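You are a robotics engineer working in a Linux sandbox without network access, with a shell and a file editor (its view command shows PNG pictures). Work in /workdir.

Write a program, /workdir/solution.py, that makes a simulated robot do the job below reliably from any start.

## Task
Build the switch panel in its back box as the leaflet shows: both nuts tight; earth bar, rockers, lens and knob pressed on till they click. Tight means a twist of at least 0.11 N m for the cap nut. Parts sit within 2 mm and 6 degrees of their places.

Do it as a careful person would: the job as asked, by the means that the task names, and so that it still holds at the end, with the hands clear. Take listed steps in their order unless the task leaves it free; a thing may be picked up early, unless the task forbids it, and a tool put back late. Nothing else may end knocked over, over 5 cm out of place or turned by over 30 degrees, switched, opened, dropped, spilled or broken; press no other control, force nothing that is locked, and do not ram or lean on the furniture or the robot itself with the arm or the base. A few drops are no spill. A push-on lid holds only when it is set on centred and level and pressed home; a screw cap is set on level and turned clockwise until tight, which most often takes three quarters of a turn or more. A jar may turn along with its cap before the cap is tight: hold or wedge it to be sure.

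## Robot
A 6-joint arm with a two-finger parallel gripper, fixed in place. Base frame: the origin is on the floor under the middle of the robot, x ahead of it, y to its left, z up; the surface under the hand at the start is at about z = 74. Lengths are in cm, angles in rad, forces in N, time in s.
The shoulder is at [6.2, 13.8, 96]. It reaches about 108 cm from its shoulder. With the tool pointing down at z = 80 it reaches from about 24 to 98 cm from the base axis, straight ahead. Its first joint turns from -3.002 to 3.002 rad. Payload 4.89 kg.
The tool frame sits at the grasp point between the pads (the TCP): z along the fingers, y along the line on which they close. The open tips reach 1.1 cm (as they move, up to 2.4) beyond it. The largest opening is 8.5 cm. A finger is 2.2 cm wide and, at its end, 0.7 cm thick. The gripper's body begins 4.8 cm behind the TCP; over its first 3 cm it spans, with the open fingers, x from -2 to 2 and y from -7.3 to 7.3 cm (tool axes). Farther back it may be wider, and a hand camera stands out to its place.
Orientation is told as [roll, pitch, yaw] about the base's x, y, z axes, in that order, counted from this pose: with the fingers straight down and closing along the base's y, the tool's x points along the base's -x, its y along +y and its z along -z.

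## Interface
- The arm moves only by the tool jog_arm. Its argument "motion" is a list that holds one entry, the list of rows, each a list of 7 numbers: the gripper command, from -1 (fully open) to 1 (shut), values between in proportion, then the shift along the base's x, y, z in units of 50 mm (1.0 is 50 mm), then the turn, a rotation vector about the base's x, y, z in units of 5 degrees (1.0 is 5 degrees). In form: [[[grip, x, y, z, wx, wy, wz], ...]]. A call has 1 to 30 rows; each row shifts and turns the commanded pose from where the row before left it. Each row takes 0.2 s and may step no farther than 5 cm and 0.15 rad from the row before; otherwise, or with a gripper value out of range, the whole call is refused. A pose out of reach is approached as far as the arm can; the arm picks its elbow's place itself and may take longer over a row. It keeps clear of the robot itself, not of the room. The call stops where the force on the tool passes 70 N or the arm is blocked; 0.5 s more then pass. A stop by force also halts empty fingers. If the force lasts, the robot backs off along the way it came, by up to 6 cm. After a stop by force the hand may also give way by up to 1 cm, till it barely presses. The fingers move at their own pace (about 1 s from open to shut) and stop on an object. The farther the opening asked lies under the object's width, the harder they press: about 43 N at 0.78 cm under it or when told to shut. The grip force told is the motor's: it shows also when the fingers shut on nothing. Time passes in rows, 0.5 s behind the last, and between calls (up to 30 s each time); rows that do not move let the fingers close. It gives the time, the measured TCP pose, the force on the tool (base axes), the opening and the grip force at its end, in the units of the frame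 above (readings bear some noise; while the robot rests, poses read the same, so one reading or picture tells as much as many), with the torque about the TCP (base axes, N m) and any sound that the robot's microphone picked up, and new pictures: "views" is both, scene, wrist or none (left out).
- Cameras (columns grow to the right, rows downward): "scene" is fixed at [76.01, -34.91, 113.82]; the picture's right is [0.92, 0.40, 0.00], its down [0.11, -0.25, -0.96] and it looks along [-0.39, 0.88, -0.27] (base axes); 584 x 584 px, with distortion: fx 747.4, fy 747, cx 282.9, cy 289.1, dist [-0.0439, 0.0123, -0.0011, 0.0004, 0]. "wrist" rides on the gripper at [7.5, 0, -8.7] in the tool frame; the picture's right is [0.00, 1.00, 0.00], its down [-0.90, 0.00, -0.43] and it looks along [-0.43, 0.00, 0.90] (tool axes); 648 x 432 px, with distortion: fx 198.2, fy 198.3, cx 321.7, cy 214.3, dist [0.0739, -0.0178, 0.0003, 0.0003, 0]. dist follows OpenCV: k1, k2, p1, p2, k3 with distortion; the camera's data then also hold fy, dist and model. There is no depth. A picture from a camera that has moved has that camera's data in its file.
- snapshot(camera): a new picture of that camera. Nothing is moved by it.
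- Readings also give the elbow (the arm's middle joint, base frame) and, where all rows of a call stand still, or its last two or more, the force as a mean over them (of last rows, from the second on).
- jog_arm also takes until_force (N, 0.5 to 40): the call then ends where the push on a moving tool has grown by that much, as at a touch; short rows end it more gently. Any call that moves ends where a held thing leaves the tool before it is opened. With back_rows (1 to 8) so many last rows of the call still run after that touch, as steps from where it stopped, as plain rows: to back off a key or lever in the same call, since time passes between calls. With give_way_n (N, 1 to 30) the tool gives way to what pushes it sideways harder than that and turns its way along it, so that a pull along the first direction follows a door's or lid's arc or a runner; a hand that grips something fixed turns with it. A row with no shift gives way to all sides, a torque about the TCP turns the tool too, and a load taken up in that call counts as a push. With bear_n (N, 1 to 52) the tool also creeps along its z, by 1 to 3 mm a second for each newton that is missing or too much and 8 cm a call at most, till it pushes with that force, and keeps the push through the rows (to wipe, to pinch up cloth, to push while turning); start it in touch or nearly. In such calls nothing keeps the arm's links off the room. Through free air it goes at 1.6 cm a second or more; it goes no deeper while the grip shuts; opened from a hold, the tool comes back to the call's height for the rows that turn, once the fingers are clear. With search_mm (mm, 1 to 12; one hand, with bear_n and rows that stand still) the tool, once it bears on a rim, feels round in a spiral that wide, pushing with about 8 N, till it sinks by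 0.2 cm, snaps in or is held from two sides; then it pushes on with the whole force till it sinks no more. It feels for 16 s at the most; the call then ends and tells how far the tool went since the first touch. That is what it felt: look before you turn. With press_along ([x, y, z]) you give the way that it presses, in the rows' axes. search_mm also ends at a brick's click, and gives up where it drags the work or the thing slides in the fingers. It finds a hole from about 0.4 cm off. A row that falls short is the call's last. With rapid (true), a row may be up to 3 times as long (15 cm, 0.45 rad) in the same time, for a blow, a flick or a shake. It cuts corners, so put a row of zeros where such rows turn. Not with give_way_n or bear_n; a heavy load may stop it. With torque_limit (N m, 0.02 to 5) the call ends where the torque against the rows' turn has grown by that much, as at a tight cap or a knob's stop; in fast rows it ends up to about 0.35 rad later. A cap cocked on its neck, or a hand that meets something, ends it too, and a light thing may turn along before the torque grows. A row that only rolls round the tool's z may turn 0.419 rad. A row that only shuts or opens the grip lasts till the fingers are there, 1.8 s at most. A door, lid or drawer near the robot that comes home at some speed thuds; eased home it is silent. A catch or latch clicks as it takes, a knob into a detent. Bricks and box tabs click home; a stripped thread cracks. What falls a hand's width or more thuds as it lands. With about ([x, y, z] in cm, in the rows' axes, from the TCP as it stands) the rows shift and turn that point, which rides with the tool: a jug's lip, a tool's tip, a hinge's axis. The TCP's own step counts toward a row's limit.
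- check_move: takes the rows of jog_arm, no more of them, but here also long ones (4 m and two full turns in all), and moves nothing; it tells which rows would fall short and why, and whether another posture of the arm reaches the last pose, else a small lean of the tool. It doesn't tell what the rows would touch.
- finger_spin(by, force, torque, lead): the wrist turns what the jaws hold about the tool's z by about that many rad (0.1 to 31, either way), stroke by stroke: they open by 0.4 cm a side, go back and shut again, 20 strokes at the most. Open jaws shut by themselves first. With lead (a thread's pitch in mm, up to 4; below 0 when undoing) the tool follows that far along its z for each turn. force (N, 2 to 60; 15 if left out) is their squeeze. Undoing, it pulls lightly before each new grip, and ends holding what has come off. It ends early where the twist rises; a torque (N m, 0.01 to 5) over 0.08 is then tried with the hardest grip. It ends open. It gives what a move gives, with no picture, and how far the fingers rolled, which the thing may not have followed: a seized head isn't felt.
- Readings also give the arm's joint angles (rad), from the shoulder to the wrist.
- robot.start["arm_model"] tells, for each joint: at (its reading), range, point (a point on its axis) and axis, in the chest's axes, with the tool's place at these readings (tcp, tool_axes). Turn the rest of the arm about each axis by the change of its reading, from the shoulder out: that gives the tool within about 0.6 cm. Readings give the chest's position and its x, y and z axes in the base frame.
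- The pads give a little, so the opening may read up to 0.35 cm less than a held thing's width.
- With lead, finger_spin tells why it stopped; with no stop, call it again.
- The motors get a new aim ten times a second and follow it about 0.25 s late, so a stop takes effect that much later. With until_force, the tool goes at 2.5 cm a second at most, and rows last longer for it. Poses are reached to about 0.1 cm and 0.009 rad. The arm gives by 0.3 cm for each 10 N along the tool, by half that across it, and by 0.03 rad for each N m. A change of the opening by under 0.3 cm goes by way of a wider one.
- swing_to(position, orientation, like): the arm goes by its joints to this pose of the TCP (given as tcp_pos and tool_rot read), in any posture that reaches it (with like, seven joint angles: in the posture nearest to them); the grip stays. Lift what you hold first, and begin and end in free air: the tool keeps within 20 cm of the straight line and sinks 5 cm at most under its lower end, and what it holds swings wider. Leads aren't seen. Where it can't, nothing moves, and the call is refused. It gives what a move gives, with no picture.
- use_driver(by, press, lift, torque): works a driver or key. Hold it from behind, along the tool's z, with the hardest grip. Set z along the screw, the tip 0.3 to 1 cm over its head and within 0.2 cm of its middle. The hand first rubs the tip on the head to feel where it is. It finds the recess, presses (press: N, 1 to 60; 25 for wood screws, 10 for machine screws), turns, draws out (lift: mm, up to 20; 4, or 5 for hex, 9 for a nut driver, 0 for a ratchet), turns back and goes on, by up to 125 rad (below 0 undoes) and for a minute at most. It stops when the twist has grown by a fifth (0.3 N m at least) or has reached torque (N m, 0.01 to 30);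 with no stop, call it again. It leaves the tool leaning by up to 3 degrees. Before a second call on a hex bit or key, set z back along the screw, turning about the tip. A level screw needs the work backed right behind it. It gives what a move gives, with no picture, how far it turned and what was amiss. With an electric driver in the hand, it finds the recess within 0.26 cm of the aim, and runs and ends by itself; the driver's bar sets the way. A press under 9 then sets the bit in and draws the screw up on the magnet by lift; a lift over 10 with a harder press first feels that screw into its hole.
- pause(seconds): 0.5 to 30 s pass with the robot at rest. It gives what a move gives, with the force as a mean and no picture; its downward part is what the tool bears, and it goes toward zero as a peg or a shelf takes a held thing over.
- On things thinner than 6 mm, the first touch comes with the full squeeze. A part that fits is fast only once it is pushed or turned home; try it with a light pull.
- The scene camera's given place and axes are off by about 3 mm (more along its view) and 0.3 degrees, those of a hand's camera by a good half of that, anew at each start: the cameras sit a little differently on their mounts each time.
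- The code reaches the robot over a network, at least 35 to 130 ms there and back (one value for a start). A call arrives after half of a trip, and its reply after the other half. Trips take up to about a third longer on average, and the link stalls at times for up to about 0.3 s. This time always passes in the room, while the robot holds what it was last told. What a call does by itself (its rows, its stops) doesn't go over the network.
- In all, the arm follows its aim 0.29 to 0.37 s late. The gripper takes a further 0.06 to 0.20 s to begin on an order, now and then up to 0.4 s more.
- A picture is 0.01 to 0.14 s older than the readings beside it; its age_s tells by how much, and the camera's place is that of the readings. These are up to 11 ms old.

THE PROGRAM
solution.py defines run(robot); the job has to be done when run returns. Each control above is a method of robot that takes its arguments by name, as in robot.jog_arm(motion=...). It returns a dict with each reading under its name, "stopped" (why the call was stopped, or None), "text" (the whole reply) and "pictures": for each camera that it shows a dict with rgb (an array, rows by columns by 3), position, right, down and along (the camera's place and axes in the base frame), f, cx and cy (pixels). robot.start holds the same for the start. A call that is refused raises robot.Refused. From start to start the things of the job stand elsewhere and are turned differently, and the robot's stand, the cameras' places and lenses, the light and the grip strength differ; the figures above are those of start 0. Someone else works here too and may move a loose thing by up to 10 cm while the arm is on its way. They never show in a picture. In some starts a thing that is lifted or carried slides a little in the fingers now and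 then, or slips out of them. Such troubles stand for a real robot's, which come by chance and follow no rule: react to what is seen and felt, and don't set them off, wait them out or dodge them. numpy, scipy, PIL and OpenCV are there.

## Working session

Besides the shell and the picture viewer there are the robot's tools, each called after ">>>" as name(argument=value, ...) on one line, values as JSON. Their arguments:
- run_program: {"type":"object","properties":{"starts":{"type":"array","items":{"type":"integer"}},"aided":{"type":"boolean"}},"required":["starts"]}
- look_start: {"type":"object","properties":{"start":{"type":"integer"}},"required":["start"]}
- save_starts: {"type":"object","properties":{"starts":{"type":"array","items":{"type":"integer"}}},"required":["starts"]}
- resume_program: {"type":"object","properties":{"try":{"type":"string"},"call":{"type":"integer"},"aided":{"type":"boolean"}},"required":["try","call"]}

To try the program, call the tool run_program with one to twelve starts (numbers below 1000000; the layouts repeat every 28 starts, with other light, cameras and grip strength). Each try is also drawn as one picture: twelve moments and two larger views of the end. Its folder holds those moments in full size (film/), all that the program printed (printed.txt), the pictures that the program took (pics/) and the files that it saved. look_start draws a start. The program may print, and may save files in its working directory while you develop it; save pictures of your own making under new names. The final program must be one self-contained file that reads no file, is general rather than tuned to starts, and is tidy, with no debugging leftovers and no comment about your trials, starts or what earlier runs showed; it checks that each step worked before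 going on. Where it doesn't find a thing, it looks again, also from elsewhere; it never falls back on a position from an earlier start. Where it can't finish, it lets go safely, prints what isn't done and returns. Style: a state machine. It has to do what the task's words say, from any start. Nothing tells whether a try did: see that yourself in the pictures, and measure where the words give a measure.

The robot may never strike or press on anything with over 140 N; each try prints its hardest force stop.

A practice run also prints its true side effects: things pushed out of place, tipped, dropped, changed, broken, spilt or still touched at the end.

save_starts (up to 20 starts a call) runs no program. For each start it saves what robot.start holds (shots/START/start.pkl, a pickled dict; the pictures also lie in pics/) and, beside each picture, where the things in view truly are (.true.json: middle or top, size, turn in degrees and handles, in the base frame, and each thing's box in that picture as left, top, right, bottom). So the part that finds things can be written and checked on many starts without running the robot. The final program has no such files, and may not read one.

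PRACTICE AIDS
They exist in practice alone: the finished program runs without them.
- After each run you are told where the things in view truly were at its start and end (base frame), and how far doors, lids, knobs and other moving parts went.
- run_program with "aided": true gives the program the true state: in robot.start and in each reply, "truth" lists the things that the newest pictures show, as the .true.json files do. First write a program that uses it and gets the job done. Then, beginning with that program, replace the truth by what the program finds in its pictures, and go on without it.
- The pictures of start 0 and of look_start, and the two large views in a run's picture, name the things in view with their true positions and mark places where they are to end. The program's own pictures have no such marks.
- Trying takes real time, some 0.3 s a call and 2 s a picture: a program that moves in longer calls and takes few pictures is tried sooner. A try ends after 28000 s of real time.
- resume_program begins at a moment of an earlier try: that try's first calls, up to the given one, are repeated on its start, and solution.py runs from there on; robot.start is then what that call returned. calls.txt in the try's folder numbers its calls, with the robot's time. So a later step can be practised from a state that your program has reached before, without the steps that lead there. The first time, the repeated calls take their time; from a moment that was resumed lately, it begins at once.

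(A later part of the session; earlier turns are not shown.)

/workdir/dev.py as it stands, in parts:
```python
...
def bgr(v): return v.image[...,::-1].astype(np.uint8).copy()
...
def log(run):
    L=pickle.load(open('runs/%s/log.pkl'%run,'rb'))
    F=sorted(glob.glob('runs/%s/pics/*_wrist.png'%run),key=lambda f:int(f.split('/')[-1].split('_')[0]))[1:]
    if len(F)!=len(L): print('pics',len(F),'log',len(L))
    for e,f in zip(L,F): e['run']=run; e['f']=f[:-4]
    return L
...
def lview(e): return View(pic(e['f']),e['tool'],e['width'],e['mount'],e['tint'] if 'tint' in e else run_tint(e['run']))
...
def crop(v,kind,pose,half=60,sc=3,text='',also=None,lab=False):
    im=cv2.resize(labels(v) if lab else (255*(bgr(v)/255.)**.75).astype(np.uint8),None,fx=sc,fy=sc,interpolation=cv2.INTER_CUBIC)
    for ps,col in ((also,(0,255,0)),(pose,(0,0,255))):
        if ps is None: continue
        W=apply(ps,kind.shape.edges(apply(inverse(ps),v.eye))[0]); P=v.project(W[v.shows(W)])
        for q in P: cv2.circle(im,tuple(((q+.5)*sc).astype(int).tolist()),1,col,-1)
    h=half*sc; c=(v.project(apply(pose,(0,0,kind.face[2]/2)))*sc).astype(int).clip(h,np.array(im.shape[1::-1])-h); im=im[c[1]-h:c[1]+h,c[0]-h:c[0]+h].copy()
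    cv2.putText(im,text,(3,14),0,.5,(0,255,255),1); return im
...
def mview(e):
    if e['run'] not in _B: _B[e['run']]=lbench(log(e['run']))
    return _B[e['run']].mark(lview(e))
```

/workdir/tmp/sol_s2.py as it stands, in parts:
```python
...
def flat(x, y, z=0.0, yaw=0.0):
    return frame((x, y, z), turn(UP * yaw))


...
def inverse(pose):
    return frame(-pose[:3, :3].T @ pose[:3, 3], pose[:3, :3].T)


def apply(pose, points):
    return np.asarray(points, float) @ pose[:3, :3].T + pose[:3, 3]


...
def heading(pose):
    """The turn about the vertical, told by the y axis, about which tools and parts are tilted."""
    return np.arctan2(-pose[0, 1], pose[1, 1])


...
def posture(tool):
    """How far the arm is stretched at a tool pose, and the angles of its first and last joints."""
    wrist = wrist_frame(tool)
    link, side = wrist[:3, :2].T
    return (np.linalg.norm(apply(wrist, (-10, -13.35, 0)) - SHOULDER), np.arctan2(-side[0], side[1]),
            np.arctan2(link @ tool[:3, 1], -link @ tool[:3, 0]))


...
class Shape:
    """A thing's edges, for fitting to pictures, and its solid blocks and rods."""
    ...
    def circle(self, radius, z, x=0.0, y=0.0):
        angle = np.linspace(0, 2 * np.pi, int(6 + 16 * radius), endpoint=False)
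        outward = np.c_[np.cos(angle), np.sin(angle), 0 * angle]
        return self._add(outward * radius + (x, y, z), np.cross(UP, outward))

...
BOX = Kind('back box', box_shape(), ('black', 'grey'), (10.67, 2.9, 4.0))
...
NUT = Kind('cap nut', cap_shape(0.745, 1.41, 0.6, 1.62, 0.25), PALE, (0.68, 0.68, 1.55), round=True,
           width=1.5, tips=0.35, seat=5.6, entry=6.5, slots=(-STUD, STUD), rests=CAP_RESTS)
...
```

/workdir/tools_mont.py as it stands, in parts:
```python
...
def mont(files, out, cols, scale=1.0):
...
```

```bash
cd /workdir && ls runs/019_start79 && grep -n "" runs/019_start79/printed.txt | cut -c1-220 | sed -n '/cap nut/,$p' | head -220
```

```text
calls.txt
film
film.png
log.pkl
pics
printed.txt
solution.py
78:[335] t794 cap nut @[ 9.  -7.9] fit 3.1
79:DROP cap nut
80:   LOST at [ 8.8 -6.1  5.7] from [ 8.8 -8.   0. ]
81:The cap nut slipped out of the fingers.
82:  [347] carry -> SEARCH
83:  [352] search -> CHOOSE
84:   examined 90 0.15 moved 0.2 | true tilt 90 at [ 7.7 -7.2  0.7] d 0.3
85:  [360] examine -> SEARCH
86:  [363] search -> CHOOSE
87:   examined 90 0.12 moved 0.1 | true tilt 90 at [ 7.7 -7.2  0.7] d 0.3
88:  [371] examine -> SEARCH
89:  [373] search -> CHOOSE
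90:   examined 90 0.12 moved 0.4 | true tilt 90 at [ 7.7 -7.2  0.7] d 0.5
91:[382] t916 cap nut @[ 7.6 -7.1] RIGHT w1.5 tilt -0.86 2.3
92:  [385] approach -> SEARCH
93:  [392] search -> CHOOSE
94:   examined 90 0.12 moved 0.2 | true tilt 90 at [ 7.7 -7.2  0.7] d 0.4
95:[400] t970 cap nut @[ 7.5 -7. ] MOVE w1.5 tilt 0.52 2.3
96:[412] t1002 cap nut @[  6.1 -11.4] RIGHT w1.5 tilt 0.71 3.1
97:  [416] approach -> SEARCH
98:  [423] search -> CHOOSE
99:   examined 0 0.10 moved 0.1 | true tilt 90 at [  5.9 -11.4   0.7] d 0.1
100:[432] t1058 cap nut @[  5.8 -11.3] fit 3.1
101:   held -0.10 0.38 left 1.92 off [-0.09  0.03] F[-1.1, -0.4, -0.4]
102:   over left 1.92 off [-0.09  0.02] F[-1.1, 0.6, -0.8]
103:   touch left 0.83 off [-0.06 -0.05] F[0.6, -0.1, -0.5]
104:   [446] stopped in row 8: it sank and bears again, or is held from two sides F[-1.2, 0.4, 1.3] w1.61 []
105:   searched left -0.00 off [-0.92  0.18] F[-1.2, 0.4, 1.3]
106:   [447] the grip shut on nothing F[-0.3, 0.3, 0.6] w0.00 []
107:   spun 0.00 ['4.014'] left 0.96 off [-0.11  0.  ] F[-0.3, 0.3, 0.6]
108:   [450] the grip shut on nothing F[-1.1, 0.1, 0.5] w0.00 []
109:   spun 0.00 ['0.0'] left 0.95 off [-0.04 -0.02] F[-1.1, 0.1, 0.5]
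110:   [453] the grip shut on nothing F[0.3, -0.2, 0.4] w0.00 []
111:   spun 0.00 ['0.0'] left 0.92 off [0.04 0.14] F[0.3, -0.2, 0.4]
112:   [458] the grip shut on nothing F[0.0, -0.7, 0.3] w0.00 []
113:   spun 0.00 ['0.0'] left 0.94 off [-0.18 -0.16] F[0.0, -0.7, 0.3]
114:   [461] it turns too hard, or the strokes slip, at about 0.01 N m F[0.1, -0.7, -0.2] w1.26 []
115:   spun 0.01 ['0.244'] left 0.96 off [ 0.04 -0.03] F[0.1, -0.7, -0.2]
116:   [464] the grip shut on nothing F[-0.4, -0.5, 1.3] w0.00 []
117:   spun 0.00 ['0.14'] left 0.96 off [-0.    0.05] F[-0.4, -0.5, 1.3]
118:   [468] it turns too hard, or the strokes slip, at about 0.01 N m F[-0.3, 0.2, 0.2] w1.27 []
119:   spun 0.01 ['0.017'] left 0.97 off [-0.07 -0.08] F[-0.3, 0.2, 0.2]
120:   [471] the grip shut on nothing F[0.5, 0.2, 0.8] w0.01 []
121:   spun 0.00 ['1.326'] left 0.92 off [0.03 0.37] F[0.5, 0.2, 0.8]
122:   [476] the jaws are shut, and hold nothing F[-0.6, 0.3, 1.8] w0.00 []
123:   spun 0.00 ['0.0'] left 0.90 off [0.12 0.08] F[-0.6, 0.3, 1.8]
124:   probe -0.37 left 0.74 off [0.03 0.02] F[-0.5, -0.7, 1.1]
125:   LOST at [-9.5 -0.1  7.2] from [  5.9 -11.4   0. ]
126:The cap nut slipped out of the fingers.
127:  [487] tighten -> SEARCH
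128:  [490] search -> CHOOSE
129:   examined None | true tilt 87 at [-8.6  1.3  6.3] d 19.6
130:  [498] examine -> SEARCH
131:  [506] search -> CHOOSE
132:   examined None | true tilt 87 at [-8.6  1.3  6.3] d 20.5
133:  [514] examine -> SEARCH
134:  [516] search -> CHOOSE
135:   examined 90 0.18 moved 0.3 | true tilt 87 at [-8.6  1.3  6.3] d 30.6
136:[523] t1354 cap nut @[3.8 5.2] MOVE w1.5 tilt 0.00 3.1
137:  [525] approach -> SEARCH
138:  [530] search -> CHOOSE
139:   examined 90 0.16 moved 0.2 | true tilt 87 at [-8.9 -8.8  0.7] d 0.1
140:[538] t1398 cap nut @[-8.9 -8.8] MOVE w1.5 tilt 0.00 2.3
141:[551] t1429 cap nut @[-10.3 -10.2] RIGHT w1.5 tilt 0.71 3.1
142:  [555] approach -> CHOOSE
143:[555] t1439 cap nut @[-10.3 -10.3] RIGHT w1.5 tilt 0.71 3.1
144:   examined 0 0.21 moved 0.2 | true tilt 0 at [-10.3  -9.8   0.8] d 0.2
145:[579] t1491 cap nut @[-10.3  -9.7] fit 3.1
146:   held 0.00 0.72 left 1.98 off [ 0.01 -0.11] F[-0.8, -0.4, 0.1]
147:   over left 1.99 off [-0.02  0.04] F[-0.6, -0.5, 0.1]
148:   touch left 1.05 off [-0.05  0.05] F[0.1, 0.0, 0.9]
149:   searched left 0.87 off [-0.08  0.11] F[-1.7, 0.6, 8.2]
150:  [596] insert -> PARK
151:   examined 0 0.27 moved 0.2 | true tilt 0 at [-16.3  -1.4   0.8] d 0.3
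152:[609] t1576 cap nut @[-16.4  -1.3] fit 3.1
153:   held -0.03 0.71 left 1.78 off [0.06 0.15] F[0.0, 0.6, -0.5]
154:   over left 1.87 off [-0.    0.03] F[0.8, 0.9, -0.3]
155:   touch left 1.00 off [-0.04 -0.04] F[-0.8, 0.4, 1.3]
156:   searched left 0.83 off [-0.05 -0.04] F[-1.4, -3.6, 9.3]
157:  [626] insert -> PARK
158:   examined 0 0.33 moved 0.1 | true tilt 0 at [-16.9  -1.4   0.8] d 0.1
159:[639] t1660 cap nut @[-16.9  -1.3] fit 3.1
160:   held -0.08 0.81 left 2.03 off [-0.01 -0.14] F[-0.3, -0.7, -0.3]
161:   over left 1.89 off [-0.03 -0.04] F[-0.3, -0.5, -0.6]
162:   touch left 1.01 off [-0.01 -0.04] F[0.4, 0.0, 0.4]
163:   searched left 0.85 off [-0.05  0.1 ] F[-2.5, -2.4, 10.3]
164:  [655] insert -> PARK
165:   examined 0 0.36 moved 0.2 | true tilt 0 at [-16.6  -1.3   0.8] d 0.3
166:[667] t1735 cap nut @[-16.6  -1.2] fit 3.1
167:   held -0.04 0.88 left 2.03 off [-0.05 -0.08] F[-0.6, -0.5, -0.3]
168:   over left 1.93 off [-0.02 -0.07] F[0.0, 0.2, -0.3]
169:   touch left 1.02 off [0.03 0.1 ] F[0.1, -0.4, 0.3]
170:   searched left 0.50 off [0.25 0.33] F[-2.1, 1.7, 6.8]
171:   spun 0.00 ['13.003'] left 0.57 off [0.15 0.2 ] F[0.4, -0.2, 0.7]
172:   spun 0.00 ['13.003'] left 0.47 off [0.08 0.1 ] F[0.8, 0.1, -0.2]
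173:   spun 0.00 ['13.003'] left 0.34 off [-0.05 -0.  ] F[0.8, -0.4, 0.2]
174:   spun 0.00 ['13.003'] left 0.38 off [ 0.09 -0.04] F[0.6, -0.6, 0.7]
175:   spun 0.00 ['13.003'] left 0.51 off [-0.02  0.05] F[0.7, -0.7, -0.3]
176:   spun 0.00 ['13.003'] left 0.44 off [0.01 0.13] F[-0.2, 0.0, -0.1]
177:   spun 0.00 ['13.003'] left 0.39 off [-0.1  -0.07] F[0.0, -0.1, -0.1]
178:   spun 0.00 ['13.003'] left 0.45 off [-0.11 -0.1 ] F[0.2, 0.4, 0.0]
179:   spun 0.00 ['13.003'] left 0.44 off [0.07 0.02] F[-0.1, -0.3, -0.5]
180:   probe 0.54 left 1.73 off [-0.02  0.06] F[0.0, -0.3, 0.9]
181:  [710] tighten -> TIGHTEN
182:   spun 0.00 ['13.003'] left 0.44 off [-0.08 -0.06] F[0.0, -0.3, 0.1]
183:   spun 0.00 ['13.003'] left 0.53 off [-0.08  0.06] F[0.0, -0.7, -0.2]
184:   spun 0.00 ['13.003'] left 0.30 off [-0.04 -0.14] F[0.1, -0.8, -0.9]
185:   spun 0.00 ['13.003'] left 0.55 off [ 0.01 -0.08] F[0.4, 0.6, -0.1]
186:   spun 0.00 ['13.003'] left 0.42 off [0.   0.06] F[-0.6, 0.4, -1.0]
187:   spun 0.00 ['13.003'] left 0.38 off [-0.14  0.06] F[0.2, -0.6, -0.5]
188:   spun 0.00 ['13.003'] left 0.42 off [-0.01  0.02] F[0.3, -0.2, -0.5]
189:   spun 0.00 ['13.003'] left 0.43 off [ 0.06 -0.04] F[0.0, 0.4, -0.6]
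190:   spun 0.00 ['13.003'] left 0.28 off [-0.08  0.  ] F[0.1, 0.7, -0.4]
191:   probe 0.53 left 1.72 off [ 0.07 -0.08] F[0.1, 0.0, 0.6]
192:  [736] tighten -> TIGHTEN
193:   spun 0.00 ['13.003'] left 0.49 off [-0.1   0.08] F[-0.7, 0.7, 0.0]
194:   spun 0.00 ['13.003'] left 0.39 off [ 0.07 -0.05] F[0.3, 0.5, -0.3]
195:   spun 0.00 ['13.003'] left 0.53 off [0.04 0.11] F[-1.0, -0.1, 0.6]
196:   spun 0.00 ['13.003'] left 0.45 off [-0.14 -0.02] F[0.6, 0.4, -0.3]
197:   spun 0.00 ['13.003'] left 0.37 off [-0.09  0.01] F[0.3, 0.2, -0.4]
198:   spun 0.00 ['13.003'] left 0.37 off [-0.05 -0.07] F[-0.6, 0.5, -0.5]
199:   spun 0.00 ['13.003'] left 0.38 off [-0.06 -0.09] F[0.5, 0.2, -0.1]
200:   spun 0.00 ['13.003'] left 0.36 off [-0.08 -0.05] F[-0.5, 0.2, -1.1]
201:   spun 0.00 ['13.003'] left 0.43 off [-0.12 -0.15] F[-0.2, -0.9, 0.8]
202:   probe 0.54 left 1.73 off [-0.12  0.03] F[0.4, -0.7, 0.9]
203:  [763] tighten -> TIGHTEN
204:  [766] give_up -> DONE
205:Not fitted: cap nut, cap nut, rocker, rocker, rocker, knob, lens.
206:                                                                                                                                                                                                                        
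207:calls 766 real 4570 cpu 208
```

```bash
cd /workdir && cat tmp/show.py tools_mont.py; python3 - <<'E'
from dev import *
L=log('019_start79')
for i,e in enumerate(L):
    if e['n']>420:
        T=[t for t in e['truth'] or [] if t['name'] in('back box','cover plate','module grid','cap nut')]
        print(i,e['n'],e['state'],[(t['name'][:5],apply(inverse(e['box']),t['centre']).round(2).tolist(),t['tilt']) for t in T])
E
```

```text
import sys; sys.path.insert(0,'.')
from dev import *
L=log(sys.argv[1]); o=[]; a,b=int(sys.argv[2]),int(sys.argv[3]); half=int(sys.argv[4]) if len(sys.argv)>4 else 110
for e in L:
    if a<=e['n']<=b and e['part'] and e['state']!='survey':
        v=lview(e); k=KINDS[e['part'][0]]; p=e['part'][1] if e['held'] is None else v.tool@e['held']
        if e['state'] in('release','check'): p=e['box']@flat(e['slot'],0,k.seat)
        B=inverse(e['box'])@e['tool']
        print(e['n'],e['state'],k.name,tline(e,k,p),'w%.2f'%e['width'],'tool',B[:3,3].round(1),'x',B[:3,0].round(2))
        o+=[crop(v,k,p,half,max(1,170//half),'%d'%e['n'])]
mont(o[:18],'tmp/m.png',6 if half<150 else 4,1)
import sys, cv2, numpy as np
def mont(files, out, cols, scale=1.0):
    ims=[cv2.imread(f) if isinstance(f,str) else f for f in files]
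    ims=[cv2.resize(i,None,fx=scale,fy=scale,interpolation=cv2.INTER_AREA if scale<1 else cv2.INTER_CUBIC) for i in ims]
    h=max(i.shape[0] for i in ims); w=max(i.shape[1] for i in ims)
    rows=(len(ims)+cols-1)//cols
    M=np.zeros((rows*h,cols*w,3),np.uint8)
    for k,i in enumerate(ims):
        M[k//cols*h:k//cols*h+i.shape[0],k%cols*w:k%cols*w+i.shape[1]]=i
    cv2.imwrite(out,M)
if __name__=='__main__':
    mont(sys.argv[4:],sys.argv[1],int(sys.argv[2]),float(sys.argv[3]))
126 421 search [('modul', [-0.01, -0.01, 4.4], 0), ('cover', [0.06, -0.08, 5.2], 0), ('cap n', [3.81, 5.22, 0.8], 0), ('cap n', [5.85, -11.4, 0.7], 90)]
127 423 search [('modul', [-0.01, -0.01, 4.4], 0), ('cover', [0.06, -0.08, 5.2], 0), ('cap n', [3.81, 5.22, 0.8], 0), ('cap n', [5.85, -11.4, 0.7], 90)]
128 426 examine [('modul', [-0.01, -0.01, 4.4], 0), ('cover', [0.06, -0.08, 5.2], 0), ('cap n', [5.85, -11.4, 0.7], 90), ('back ', [-0.01, -0.01, 3.4], 0)]
129 428 examine [('modul', [-0.01, -0.01, 4.4], 0), ('cover', [0.06, -0.08, 5.2], 0), ('cap n', [5.85, -11.4, 0.7], 90), ('back ', [-0.01, -0.01, 3.4], 0)]
130 430 examine [('modul', [-0.01, -0.01, 4.4], 0), ('cover', [0.06, -0.08, 5.2], 0), ('cap n', [5.85, -11.4, 0.7], 90), ('back ', [-0.01, -0.01, 3.4], 0)]
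131 432 examine [('modul', [-0.01, -0.01, 4.4], 0), ('cover', [0.06, -0.08, 5.2], 0), ('cap n', [5.85, -11.4, 0.7], 90), ('back ', [-0.01, -0.01, 3.4], 0)]
132 434 approach [('modul', [-0.01, -0.01, 4.4], 0), ('cover', [0.06, -0.08, 5.2], 0), ('cap n', [5.85, -11.4, 0.7], 90), ('back ', [-0.01, -0.01, 3.4], 0)]
133 438 grasp [('modul', [-0.01, -0.01, 4.4], 0), ('cover', [0.06, -0.08, 5.2], 0), ('cap n', [5.85, -11.4, 0.7], 90), ('back ', [-0.01, -0.01, 3.4], 0)]
134 440 gripped [('modul', [-0.01, -0.01, 4.4], 0), ('cover', [0.06, -0.08, 5.2], 0), ('cap n', [5.92, -11.47, 0.7], 89), ('back ', [-0.01, -0.01, 3.4], 0)]
135 442 carry [('modul', [-0.01, -0.01, 4.4], 0), ('cover', [0.06, -0.08, 5.2], 0), ('cap n', [3.81, 5.22, 0.8], 0), ('cap n', [-9.7, 0.06, 8.3], 90)]
136 490 search [('modul', [0.13, -0.15, 4.4], 0), ('cover', [-0.01, -0.15, 5.2], 0), ('cap n', [3.81, 5.22, 0.8], 0), ('cap n', [-8.64, 1.26, 6.3], 87)]
137 492 examine [('modul', [0.13, -0.15, 4.4], 0), ('cover', [-0.01, -0.15, 5.2], 0), ('cap n', [-8.64, 1.26, 6.3], 87), ('back ', [0.06, -0.08, 3.4], 0)]
138 494 examine [('modul', [0.13, -0.15, 4.4], 0), ('cover', [-0.01, -0.15, 5.2], 0), ('cap n', [3.81, 5.22, 0.8], 0), ('cap n', [-8.64, 1.26, 6.3], 87)]
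139 496 examine [('modul', [0.13, -0.15, 4.4], 0), ('cover', [-0.01, -0.15, 5.2], 0), ('cap n', [-8.64, 1.26, 6.3], 87), ('back ', [0.06, -0.08, 3.4], 0)]
140 498 examine [('modul', [0.13, -0.15, 4.4], 0), ('cover', [-0.01, -0.15, 5.2], 0), ('cap n', [3.81, 5.22, 0.8], 0), ('cap n', [-8.64, 1.26, 6.3], 87)]
141 500 search [('modul', [0.13, -0.15, 4.4], 0), ('cover', [-0.01, -0.15, 5.2], 0), ('cap n', [3.81, 5.22, 0.8], 0), ('cap n', [-8.64, 1.26, 6.3], 87)]
142 502 search [('modul', [0.13, -0.15, 4.4], 0), ('cover', [-0.01, -0.15, 5.2], 0), ('cap n', [3.81, 5.22, 0.8], 0), ('cap n', [-8.64, 1.26, 6.3], 87)]
143 504 search [('modul', [0.13, -0.15, 4.4], 0), ('cover', [-0.01, -0.15, 5.2], 0), ('cap n', [3.81, 5.22, 0.8], 0), ('cap n', [-8.64, 1.26, 6.3], 87)]
144 506 search [('modul', [0.13, -0.15, 4.4], 0), ('cover', [-0.01, -0.15, 5.2], 0), ('cap n', [3.81, 5.22, 0.8], 0), ('cap n', [-8.64, 1.26, 6.3], 87)]
145 508 examine [('modul', [0.13, -0.15, 4.4], 0), ('cover', [-0.01, -0.15, 5.2], 0), ('cap n', [-8.64, 1.26, 6.3], 87), ('back ', [0.06, -0.08, 3.4], 0)]
146 510 examine [('modul', [0.13, -0.15, 4.4], 0), ('cover', [-0.01, -0.15, 5.2], 0), ('cap n', [3.81, 5.22, 0.8], 0), ('cap n', [-8.64, 1.26, 6.3], 87)]
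147 512 examine [('modul', [0.13, -0.15, 4.4], 0), ('cover', [-0.01, -0.15, 5.2], 0), ('cap n', [-8.64, 1.26, 6.3], 87), ('back ', [0.06, -0.08, 3.4], 0)]
148 514 examine [('modul', [0.13, -0.15, 4.4], 0), ('cover', [-0.01, -0.15, 5.2], 0), ('cap n', [3.81, 5.22, 0.8], 0), ('cap n', [-8.64, 1.26, 6.3], 87)]
149 516 search [('modul', [0.13, -0.15, 4.4], 0), ('cover', [-0.01, -0.15, 5.2], 0), ('cap n', [3.81, 5.22, 0.8], 0), ('cap n', [-8.64, 1.26, 6.3], 87)]
150 517 examine [('modul', [0.13, -0.15, 4.4], 0), ('cover', [-0.01, -0.15, 5.2], 0), ('cap n', [3.81, 5.22, 0.8], 0), ('cap n', [-8.64, 1.26, 6.3], 87)]
151 519 examine [('modul', [0.13, -0.15, 4.4], 0), ('cover', [-0.01, -0.15, 5.2], 0), ('cap n', [3.81, 5.22, 0.8], 0), ('cap n', [-8.64, 1.26, 6.3], 87)]
152 521 examine [('modul', [0.13, -0.15, 4.4], 0), ('cover', [-0.01, -0.15, 5.2], 0), ('cap n', [3.81, 5.22, 0.8], 0), ('cap n', [-8.64, 1.26, 6.3], 87)]
153 523 examine [('modul', [0.13, -0.15, 4.4], 0), ('cover', [-0.01, -0.15, 5.2], 0), ('cap n', [3.81, 5.22, 0.8], 0), ('cap n', [-8.64, 1.26, 6.3], 87)]
154 525 approach [('modul', [-0.01, 2.82, 4.1], 76), ('cover', [3.6, 12.22, 9.0], 9), ('cap n', [-8.86, -8.85, 0.7], 87), ('back ', [-0.01, 1.83, 3.9], 76)]
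155 528 search [('modul', [0.06, 2.6, 4.1], 74), ('cover', [3.59, 7.41, 5.0], 25), ('cap n', [3.81, 5.22, 0.8], 0), ('cap n', [-8.86, -8.85, 0.7], 87)]
156 530 search [('modul', [0.06, 2.6, 4.1], 74), ('cover', [3.59, 7.41, 5.0], 25), ('cap n', [3.81, 5.22, 0.8], 0), ('cap n', [-8.86, -8.85, 0.7], 87)]
157 532 examine [('modul', [0.06, 2.6, 4.1], 74), ('cover', [3.59, 7.41, 5.0], 25), ('cap n', [-8.86, -8.85, 0.7], 87), ('back ', [0.06, 1.33, 3.8], 79)]
158 534 examine [('modul', [0.06, 2.6, 4.1], 74), ('cover', [3.59, 7.41, 5.0], 25), ('cap n', [-8.86, -8.85, 0.7], 87), ('back ', [0.06, 1.33, 3.8], 79)]
159 536 examine [('modul', [0.06, 2.6, 4.1], 74), ('cover', [3.59, 7.41, 5.0], 25), ('cap n', [-8.86, -8.85, 0.7], 87), ('back ', [0.06, 1.33, 3.8], 79)]
160 538 examine [('modul', [0.06, 2.6, 4.1], 74), ('cover', [3.59, 7.41, 5.0], 25), ('cap n', [-8.86, -8.85, 0.7], 87), ('back ', [0.06, 1.33, 3.8], 79)]
161 540 approach [('modul', [0.06, 2.6, 4.1], 74), ('cover', [3.59, 7.41, 5.0], 25), ('cap n', [-8.86, -8.85, 0.7], 87), ('back ', [0.06, 1.33, 3.8], 79)]
162 545 grasp [('modul', [0.06, 2.6, 4.1], 74), ('cover', [3.59, 7.41, 5.0], 25), ('cap n', [-8.86, -8.85, 0.7], 87), ('back ', [0.06, 1.33, 3.8], 79)]
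163 547 gripped [('modul', [0.06, 2.6, 4.1], 74), ('cover', [3.59, 7.41, 5.0], 25), ('cap n', [-8.86, -8.85, 0.7], 88), ('back ', [0.06, 1.33, 3.8], 79)]
164 555 approach [('modul', [0.06, 2.6, 4.1], 74), ('cover', [3.59, 7.41, 5.0], 25), ('cap n', [-10.27, -10.12, 0.7], 87), ('back ', [0.06, 1.33, 3.8], 79)]
165 557 approach [('modul', [0.06, 2.6, 4.1], 74), ('cover', [3.59, 7.41, 5.0], 25), ('cap n', [-10.27, -10.12, 0.7], 87), ('back ', [0.06, 1.33, 3.8], 79)]
166 563 grasp [('modul', [0.06, 2.6, 4.1], 74), ('cover', [3.59, 7.41, 5.0], 25), ('cap n', [-10.27, -10.12, 0.7], 87), ('back ', [0.06, 1.33, 3.8], 79)]
167 565 gripped [('modul', [0.06, 2.6, 4.1], 74), ('cover', [3.59, 7.41, 5.0], 25), ('cap n', [-10.27, -10.12, 0.7], 87), ('back ', [0.06, 1.33, 3.8], 79)]
168 573 examine [('modul', [0.06, 2.6, 4.1], 74), ('cover', [3.59, 7.41, 5.0], 25), ('cap n', [-10.34, -9.77, 0.8], 0), ('back ', [0.06, 1.33, 3.8], 79)]
169 575 examine [('modul', [0.06, 2.6, 4.1], 74), ('cover', [3.59, 7.41, 5.0], 25), ('cap n', [-10.34, -9.77, 0.8], 0), ('back ', [0.06, 1.33, 3.8], 79)]
170 577 examine [('modul', [0.06, 2.6, 4.1], 74), ('cover', [3.59, 7.41, 5.0], 25), ('cap n', [-10.34, -9.77, 0.8], 0), ('back ', [0.06, 1.33, 3.8], 79)]
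171 579 examine [('modul', [0.06, 2.6, 4.1], 74), ('cover', [3.59, 7.41, 5.0], 25), ('cap n', [-10.34, -9.77, 0.8], 0), ('back ', [0.06, 1.33, 3.8], 79)]
172 581 approach [('modul', [0.06, 2.6, 4.1], 74), ('cover', [3.59, 7.41, 5.0], 25), ('cap n', [-10.34, -9.77, 0.8], 0), ('back ', [0.06, 1.33, 3.8], 79)]
173 587 grasp [('modul', [0.06, 2.6, 4.1], 74), ('cover', [3.59, 7.41, 5.0], 25), ('cap n', [-10.34, -9.77, 0.8], 0), ('back ', [0.06, 1.33, 3.8], 79)]
174 589 gripped [('modul', [0.06, 2.6, 4.1], 74), ('cover', [3.59, 7.41, 5.0], 25), ('cap n', [-10.41, -9.7, 0.8], 0), ('back ', [0.06, 1.33, 3.8], 79)]
175 591 carry [('modul', [0.13, 2.53, 4.1], 74), ('cover', [3.59, 7.41, 5.0], 25), ('cap n', [3.81, 5.22, 0.8], 0), ('cap n', [-9.56, -0.08, 8.4], 0)]
176 603 examine [('modul', [0.06, 2.46, 4.1], 78), ('cover', [3.81, 7.48, 5.0], 25), ('cap n', [-16.35, -1.35, 0.8], 0), ('back ', [-0.01, 1.54, 3.9], 78)]
177 605 examine [('modul', [0.06, 2.46, 4.1], 78), ('cover', [3.81, 7.48, 5.0], 25), ('cap n', [-16.35, -1.35, 0.8], 0), ('back ', [-0.01, 1.54, 3.9], 78)]
178 607 examine [('modul', [0.06, 2.46, 4.1], 78), ('cover', [3.81, 7.48, 5.0], 25), ('cap n', [-16.35, -1.35, 0.8], 0), ('back ', [-0.01, 1.54, 3.9], 78)]
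179 609 examine [('modul', [0.06, 2.46, 4.1], 78), ('cover', [3.81, 7.48, 5.0], 25), ('cap n', [-16.35, -1.35, 0.8], 0), ('back ', [-0.01, 1.54, 3.9], 78)]
180 612 approach [('modul', [0.06, 2.46, 4.1], 78), ('cover', [3.81, 7.48, 5.0], 25), ('cap n', [-16.35, -1.35, 0.8], 0), ('back ', [-0.01, 1.54, 3.9], 78)]
181 617 grasp [('modul', [0.06, 2.46, 4.1], 78), ('cover', [3.81, 7.48, 5.0], 25), ('cap n', [-16.35, -1.35, 0.8], 0), ('back ', [-0.01, 1.54, 3.9], 78)]
182 619 gripped [('modul', [0.06, 2.46, 4.1], 78), ('cover', [3.81, 7.48, 5.0], 25), ('cap n', [-16.42, -1.28, 0.8], 0), ('back ', [-0.01, 1.54, 3.9], 78)]
183 621 carry [('modul', [0.06, 2.46, 4.1], 78), ('cover', [3.81, 7.48, 5.0], 25), ('cap n', [3.81, 5.22, 0.8], 0), ('cap n', [-9.49, 0.13, 8.2], 0)]
184 633 examine [('modul', [-0.01, 2.39, 4.0], 79), ('cover', [3.88, 7.55, 5.0], 26), ('cap n', [-16.91, -1.35, 0.8], 0), ('back ', [-0.01, 1.4, 3.8], 79)]
185 635 examine [('modul', [-0.01, 2.39, 4.0], 79), ('cover', [3.88, 7.55, 5.0], 26), ('cap n', [-16.91, -1.35, 0.8], 0), ('back ', [-0.01, 1.4, 3.8], 79)]
186 637 examine [('modul', [-0.01, 2.39, 4.0], 79), ('cover', [3.88, 7.55, 5.0], 26), ('cap n', [-16.91, -1.35, 0.8], 0), ('back ', [-0.01, 1.4, 3.8], 79)]
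187 639 examine [('modul', [-0.01, 2.39, 4.0], 79), ('cover', [3.88, 7.55, 5.0], 26), ('cap n', [-16.91, -1.35, 0.8], 0), ('back ', [-0.01, 1.4, 3.8], 79)]
188 641 approach [('modul', [-0.01, 2.39, 4.0], 79), ('cover', [3.88, 7.55, 5.0], 26), ('cap n', [-16.91, -1.35, 0.8], 0), ('back ', [-0.01, 1.4, 3.8], 79)]
189 646 grasp [('modul', [-0.01, 2.39, 4.0], 79), ('cover', [3.88, 7.55, 5.0], 26), ('cap n', [-16.91, -1.35, 0.8], 0), ('back ', [-0.01, 1.4, 3.8], 79)]
190 648 gripped [('modul', [-0.01, 2.39, 4.0], 79), ('cover', [3.88, 7.55, 5.0], 26), ('cap n', [-16.99, -1.42, 0.8], 0), ('back ', [-0.01, 1.4, 3.8], 79)]
191 650 carry [('modul', [-0.01, 2.39, 4.0], 79), ('cover', [3.88, 7.55, 5.0], 26), ('cap n', [3.81, 5.22, 0.8], 0), ('cap n', [-9.49, -0.15, 8.4], 0)]
192 662 examine [('modul', [-0.01, 2.25, 4.0], 79), ('cover', [3.88, 7.41, 4.9], 25), ('cap n', [-16.56, -1.28, 0.8], 0), ('back ', [-0.01, 1.26, 3.8], 79)]
193 664 examine [('modul', [-0.01, 2.25, 4.0], 79), ('cover', [3.88, 7.41, 4.9], 25), ('cap n', [-16.56, -1.28, 0.8], 0), ('back ', [-0.01, 1.26, 3.8], 79)]
194 666 examine [('modul', [-0.01, 2.25, 4.0], 79), ('cover', [3.88, 7.41, 4.9], 25), ('cap n', [-16.56, -1.28, 0.8], 0), ('back ', [-0.01, 1.26, 3.8], 79)]
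195 667 examine [('modul', [-0.01, 2.25, 4.0], 79), ('cover', [3.88, 7.41, 4.9], 25), ('cap n', [-16.56, -1.28, 0.8], 0), ('back ', [-0.01, 1.26, 3.8], 79)]
196 669 approach [('modul', [-0.01, 2.25, 4.0], 79), ('cover', [3.88, 7.41, 4.9], 25), ('cap n', [-16.56, -1.28, 0.8], 0), ('back ', [-0.01, 1.26, 3.8], 79)]
197 675 grasp [('modul', [-0.01, 2.25, 4.0], 79), ('cover', [3.88, 7.41, 4.9], 25), ('cap n', [-16.56, -1.28, 0.8], 0), ('back ', [-0.01, 1.26, 3.8], 79)]
198 677 gripped [('modul', [-0.01, 2.25, 4.0], 79), ('cover', [3.88, 7.41, 4.9], 25), ('cap n', [-16.49, -1.21, 0.8], 0), ('back ', [-0.01, 1.26, 3.8], 79)]
199 679 carry [('modul', [-0.01, 2.25, 4.0], 79), ('cover', [3.88, 7.41, 4.9], 25), ('cap n', [3.81, 5.22, 0.8], 0), ('cap n', [-9.56, -0.08, 8.4], 0)]
```

View /workdir/runs/019_start79/film.png

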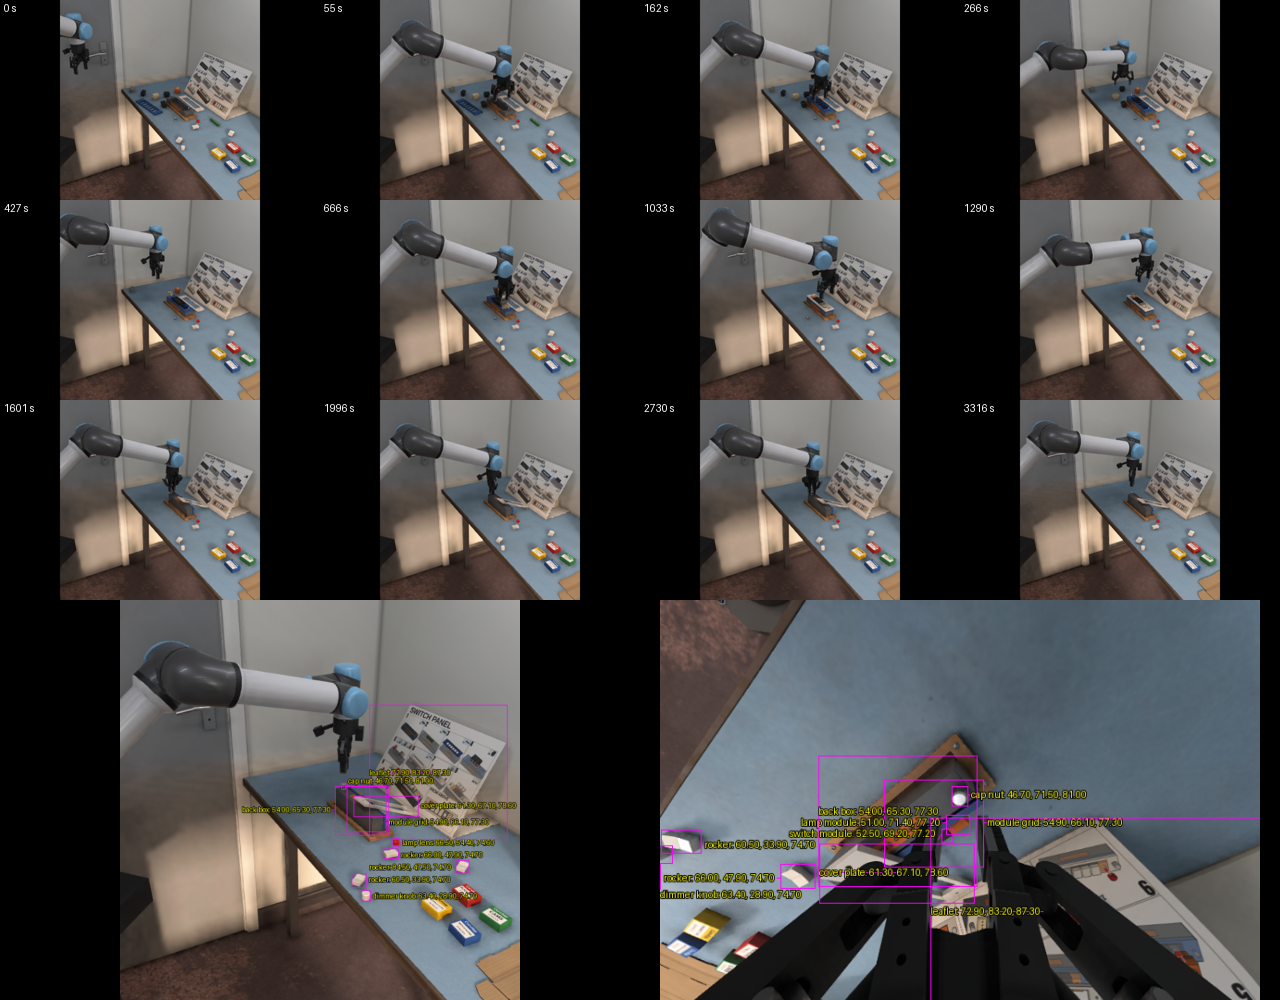

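```bash
cd /workdir && sed -n '515,530p' runs/019_start79/calls.txt | cut -c1-400; python3 - <<'E'
from dev import *
L=log('019_start79')
for e in L:
    if 516<=e['n']<=530:
        B=inverse(e['box'])@e['tool']
        print(e['n'],e['state'],B[:3,3].round(2),'x',B[:3,0].round(2),'z',B[:3,2].round(2),e['width'],np.round(posture(e['tool']),2), e['part'][0], apply(inverse(e['box']),e['part'][1][:3,3]).round(1))
o=[bgr(lview(e)) for e in L if 521<=e['n']<=528]
mont(o,'tmp/m.png',2,1)
E
```

```text
515 1335.3 s jog_arm
516 1335.4 s snapshot
517 1336.8 s snapshot
518 1342.3 s jog_arm
519 1342.4 s snapshot
520 1347.8 s jog_arm
521 1347.9 s snapshot
522 1353.6 s jog_arm
523 1353.7 s snapshot
524 1364.4 s jog_arm
525 1364.5 s snapshot
526 1369.0 s jog_arm
527 1370.9 s jog_arm
528 1371.0 s snapshot
529 1377.0 s jog_arm
530 1377.0 s snapshot
516 search [-15.12   4.06  17.01] x [-0. -1.  0.] z [ 0.  0. -1.] 8.48 [79.01  0.95  0.17] cap nut [-20.2  18.3   0. ]
517 examine [-15.12   4.06  17.01] x [-0. -1.  0.] z [ 0.  0. -1.] 8.48 [79.01  0.95  0.17] cap nut [-21.2  29.2   0. ]
519 examine [-5.62  0.07  5.13] x [0.99 0.11 0.  ] z [ 0.  0. -1.] 8.48 [70.56  0.84 -1.62] cap nut [-21.2  29.2   0. ]
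521 examine [-10.48   7.75   4.99] x [ 0.11 -0.99  0.  ] z [ 0. -0. -1.] 8.48 [79.27  0.89  0.  ] cap nut [-21.2  29.2   0. ]
523 examine [-6.78 -0.19  4.89] x [-0.99 -0.11  0.  ] z [-0.  0. -1.] 8.48 [70.49  0.86  1.54] cap nut [-21.2  29.2   0. ]
525 approach [3.59 5.94 7.42] x [ 0.   -1.   -0.01] z [ 0.    0.01 -1.  ] 5.77 [74.86  0.73 -0.06] cap nut [3.8 5.2 0. ]
528 search [ 3.89  5.01 15.91] x [ 0.   -1.    0.01] z [ 0.   -0.01 -1.  ] 8.52 [75.95  0.73 -0.06] cap nut [3.8 5.2 0. ]
530 search [-2.61  7.15 16.76] x [ 0.93 -0.36  0.01] z [ 0.01 -0.   -1.  ] 8.52 [79.03  0.81 -1.18] cap nut [3.8 5.2 0. ]
```

View /workdir/tmp/m.png

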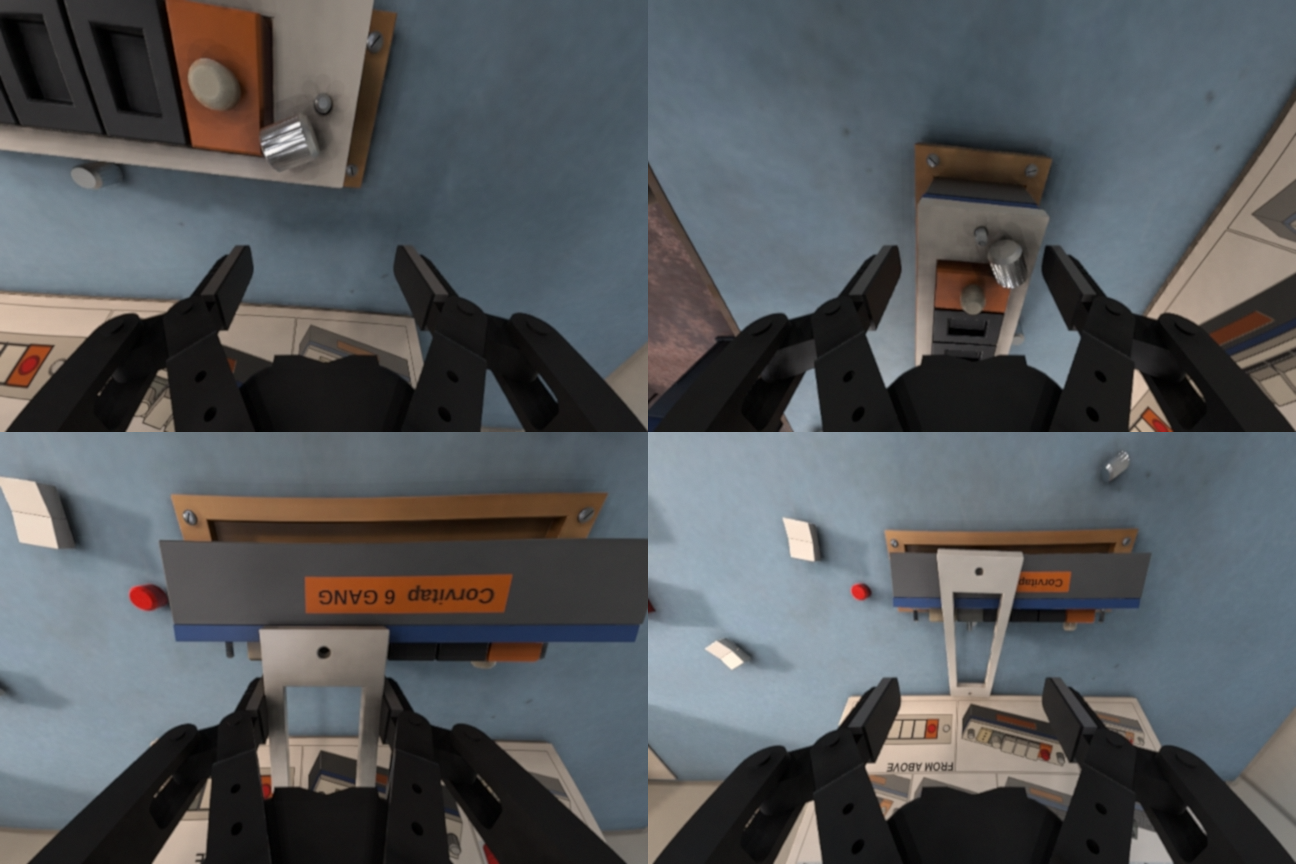

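```bash
cd /workdir && ls runs | tr '\n' ' ' | cut -c1-2500; echo; grep -H -A2 "left the tool" runs/*/printed.txt | grep -v "^--" | cut -c1-170 | grep -v slipped | head -70
```

```text
002_start1 004_start0 005_start0 006_start0 007_start0 008_start14 008_start15 008_start19 008_start2 008_start20 008_start22 008_start23 008_start25 008_start26 008_start3 008_start5 008_start8 009_start0 010_start0 011_start32 011_start34 011_start46 011_start51 012_start29 012_start35 012_start37 012_start38 012_start39 012_start40 012_start41 012_start44 012_start45 012_start49 012_start52 012_start55 016_start35 017_start41 017_start46 017_start56 017_start58 017_start59 017_start61 017_start64 017_start70 018_start35 018_start44 018_start55 018_start58 018_start59 018_start61 018_start64 018_start70 018_start71 018_start75 018_start76 018_start78 019_start58 019_start59 019_start70 019_start79 019_start80 019_start81 019_start82 019_start83 019_start84 019_start85 019_start86 019_start88 

runs/011_start46/printed.txt:   [119] stopped in row 16: the held thing left the tool; the commanded pose is now the measured one F[0.1, -0.4, 2.2] w0.00 []
runs/011_start46/printed.txt-  [120] park -> SEARCH
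runs/012_start35/printed.txt:   [72] stopped in row 10: the held thing left the tool F[1.7, 0.0, 0.0] w0.00 []
runs/012_start35/printed.txt-   LOST at [-26.  -13.3   5.6] from [-26.6 -13.6   0. ]
runs/012_start35/printed.txt:   [133] stopped in row 8: the held thing left the tool F[0.3, 1.0, -0.6] w0.00 []
runs/012_start35/printed.txt-   LOST at [-23.6   0.6   4.7] from [-23.6   0.8   0. ]
runs/012_start44/printed.txt:   [69] stopped in row 17: the held thing left the tool F[0.4, 0.5, 0.0] w0.02 []
runs/012_start44/printed.txt-   LOST at [-15.5  -1.7   6.5] from [-30.   -4.2   0. ]
runs/012_start55/printed.txt:   [47] stopped in row 8: the held thing left the tool F[-1.1, 0.6, 0.3] w0.00 []
runs/012_start55/printed.txt-   LOST at [  4.2 -15.6   5. ] from [  4.2 -15.7   0. ]
runs/012_start55/printed.txt:   [99] stopped in row 11: the held thing left the tool F[0.3, -0.1, -1.0] w0.00 []
runs/012_start55/printed.txt-   touch left 1.90 off [0.03 0.08] F[0.3, -0.1, -1.0]
runs/012_start55/printed.txt-   pressed left 1.23 off [0.03 0.1 ] F[0.1, -1.5, 10.7]
runs/016_start35/printed.txt:end stopped in row 9: the held thing left the tool; the commanded pose is now the measured one w 3.85 F 0.5 tcp [25.  74.1 84. ] dimmer modul
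runs/016_start35/printed.txt-high None w 8.54 F 0.0 tcp [25.  74.2 89.1] dimmer module [29.0, 79.1, 76.2] -16.0 0
runs/017_start46/printed.txt:   [313] RIGHT w4.44 tilt -0.86 got 4.36   [321] stopped in row 9: the held thing left the tool F[-0.7, 0.3, -0.4] w0.00 []
runs/017_start46/printed.txt-   LOST at [25.8  8.1  6.5] from [25.8  8.2  1.3]
runs/017_start56/printed.txt:   [47] MOVE w7.20 tilt 0.00 got 7.20   [57] stopped in row 3: the held thing left the tool F[-0.9, 0.1, -0.4] w0.00 []
runs/017_start56/printed.txt-   LOST at [33.1  7.8  5.4] from [31.6  6.3  0. ]
runs/017_start59/printed.txt:   [198] RIGHT w2.52 tilt 0.55 got 2.49   [209] stopped in row 10: the held thing left the tool F[1.1, 0.2, 1.1] w0.00 []
runs/017_start59/printed.txt-   LOST at [-31.4 -11.7   6.6] from [-31.4 -11.7   1.4]
runs/017_start59/printed.txt:   [233] RIGHT w1.49 tilt 0.71 got 1.41   [245] stopped in row 11: the held thing left the tool F[-0.8, 0.0, 1.0] w0.00 []
runs/017_start59/printed.txt-   LOST at [-6.6 -9.6  6.2] from [-6.5 -9.7  0.7]
runs/018_start61/printed.txt:   [52] stopped in row 11: the held thing left the tool F[0.0, 0.1, -0.6] w0.00 []
runs/018_start61/printed.txt-   LOST at [-0.5 -8.5  6.5] from [-0.4 -9.9  0. ]
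runs/018_start61/printed.txt:   [186] stopped in row 23: the held thing left the tool F[0.5, -0.3, 0.0] w0.00 []
runs/018_start61/printed.txt-   LOST at [-4.2 -5.   6.2] from [-16.2 -10.8   0. ]
runs/018_start75/printed.txt:   [53] stopped in row 12: the held thing left the tool F[0.5, -0.3, -0.7] w0.00 []
runs/018_start75/printed.txt-   LOST at [ 3.2 -6.8  6.8] from [  5.1 -10.5   0. ]
runs/019_start59/printed.txt:   [220] stopped in row 16: the held thing left the tool F[-0.4, 0.2, -0.6] w0.00 []
runs/019_start59/printed.txt-   LOST at [-31.3   6.1   4.5] from [-38.4   4.6  -0. ]
runs/019_start70/printed.txt:   [54] stopped in row 30: the held thing left the tool F[-0.3, -0.3, -0.7] w0.02 []
runs/019_start70/printed.txt-   LOST at [ 0.  -0.1  5.2] from [20.2  8.4  0. ]
runs/019_start82/printed.txt:   [175] stopped in row 16: the held thing left the tool F[0.1, -1.0, -1.2] w0.00 []
runs/019_start82/printed.txt-   LOST at [-13.   -7.6   6. ] from [-24.8 -14.    0. ]
```

```bash
cd /workdir && python3 - <<'E'
from dev import *
o=[]
for run in ('012_start55','019_start70'):
    L=log(run); k=0
    for e in L:
        if e['state'] in('search',) and k<3:
            k+=1
            T=[t for t in e['truth'] or [] if t['name']=='earth bar']
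            print(run,e['n'],e['state'],[(apply(inverse(e['box']),t['centre']).round(2).tolist(),t['tilt'],t['yaw']-np.degrees(heading(e['box']))) for t in T])
            v=lview(e); o.append(crop(v,BOX,e['box'],110,2,str(e['n'])))
mont(o,'tmp/m.png',3,1)
E
```

```text
012_start55 50 search [([4.14, -16.92, 0.6], 90, np.float64(182.97661432269092))]
012_start55 104 search [([0.04, 0.05, 1.4], 90, np.float64(-0.023385677309093467))]
012_start55 106 search [([0.04, 0.05, 1.4], 90, np.float64(-0.023385677309093467))]
019_start70 37 search [([20.22, 8.38, 0.7], 0, np.float64(46.986545909919016))]
019_start70 58 search [([0.98, 0.46, 2.0], 0, np.float64(173.98654590991902))]
019_start70 60 search [([0.98, 0.46, 2.0], 0, np.float64(173.98654590991902))]
```

View /workdir/tmp/m.png

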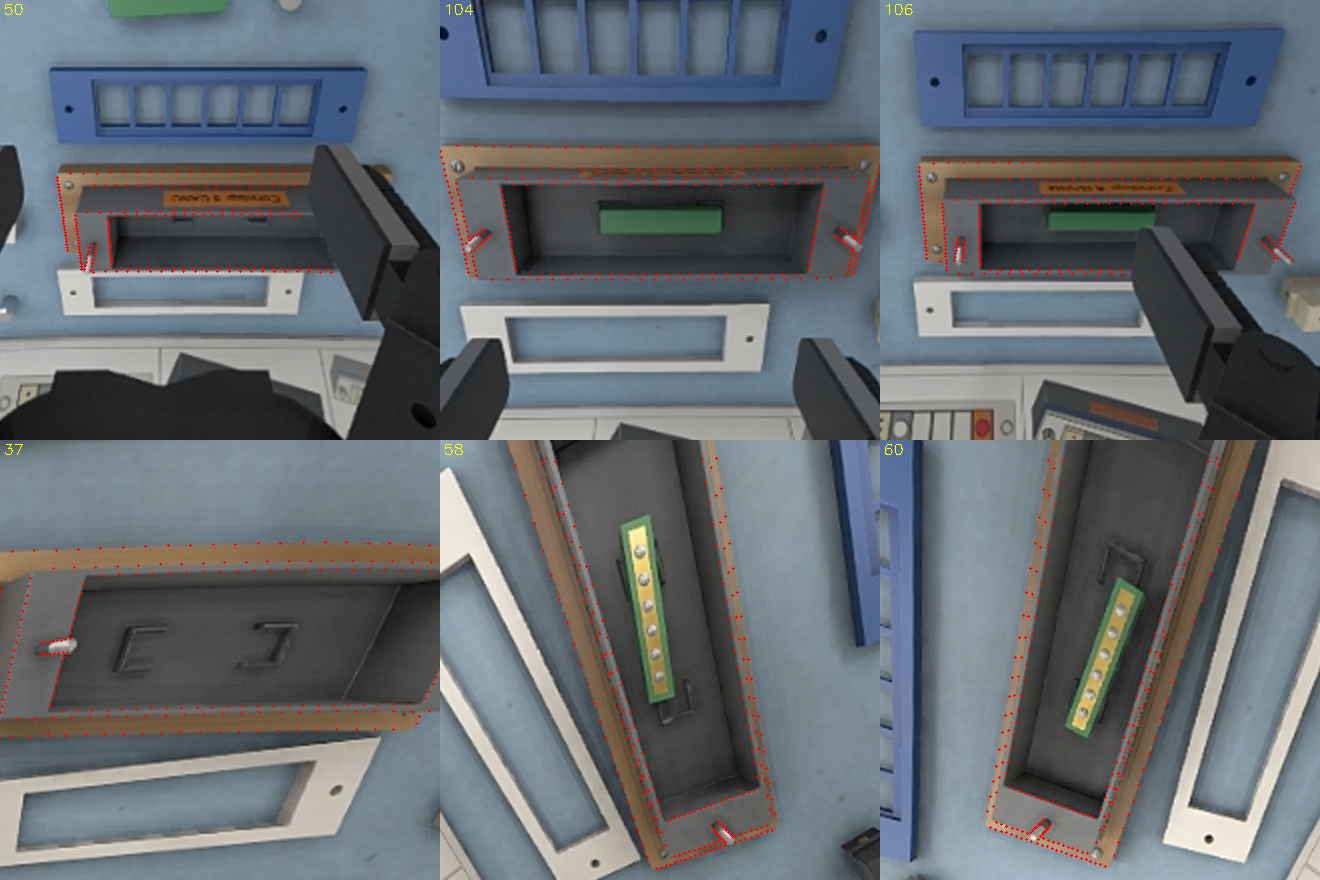

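```bash
cd /workdir && cat tmp/s3.py; python3 - <<'E'
from dev import *
L=log('019_start79'); o=[]; o2=[]
for a,b in ((353,360),(425,432),(531,538),(572,579)):
    E=[e for e in L if a<=e['n']<=b and e['state']=='examine']
    for e in E:
        v=mview(e); o.append(np.hstack([crop(v,NUT,e['part'][1]@flat(0,0,-50),20,4,str(e['n'])) if 0 else (lambda im:im)(crop(v,replace(NUT,shape=Shape().circle(.01,0)),e['part'][1],20,4,str(e['n']))),crop(v,replace(NUT,shape=Shape().circle(.01,0)),e['part'][1],20,4,'',lab=True)]))
mont(o,'tmp/m.png',4,1)
E
```

```text
import sys; sys.path.insert(0,'.'); sys.path.insert(0,'tmp')
from dev import *
from multiprocessing import Pool
cv2.setNumThreads(1)
def one(run):
    L=log(run); out=[]; E=[e for e in L if e['state']=='examine']
    for i in range(0,min(len(E),32),4):
        G=E[i:i+4]; e=G[-1]; k=KINDS[e['part'][0]]; t=true_of(e,k,e['part'][1][:3,3]); d=np.linalg.norm((t['centre']-e['part'][1][:3,3])[:2])
        r=Closeup(k,e['part'][1],[mview(x) for x in G],lknown(e),2.0).recognise()
        out.append('%s %.0f %.2f d%.1f%s'%(k.name[:4],np.degrees(r.kind.lean),r.score,np.linalg.norm((t['centre']-r.pose[:3,3])[:2]),' (away %.0f)'%d if d>2.5 else ''))
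    return run+' '+'; '.join(out)
if __name__=='__main__':
    with Pool(2) as P:
        for l in P.imap(one,sys.argv[1:]): print(l,flush=True)
```

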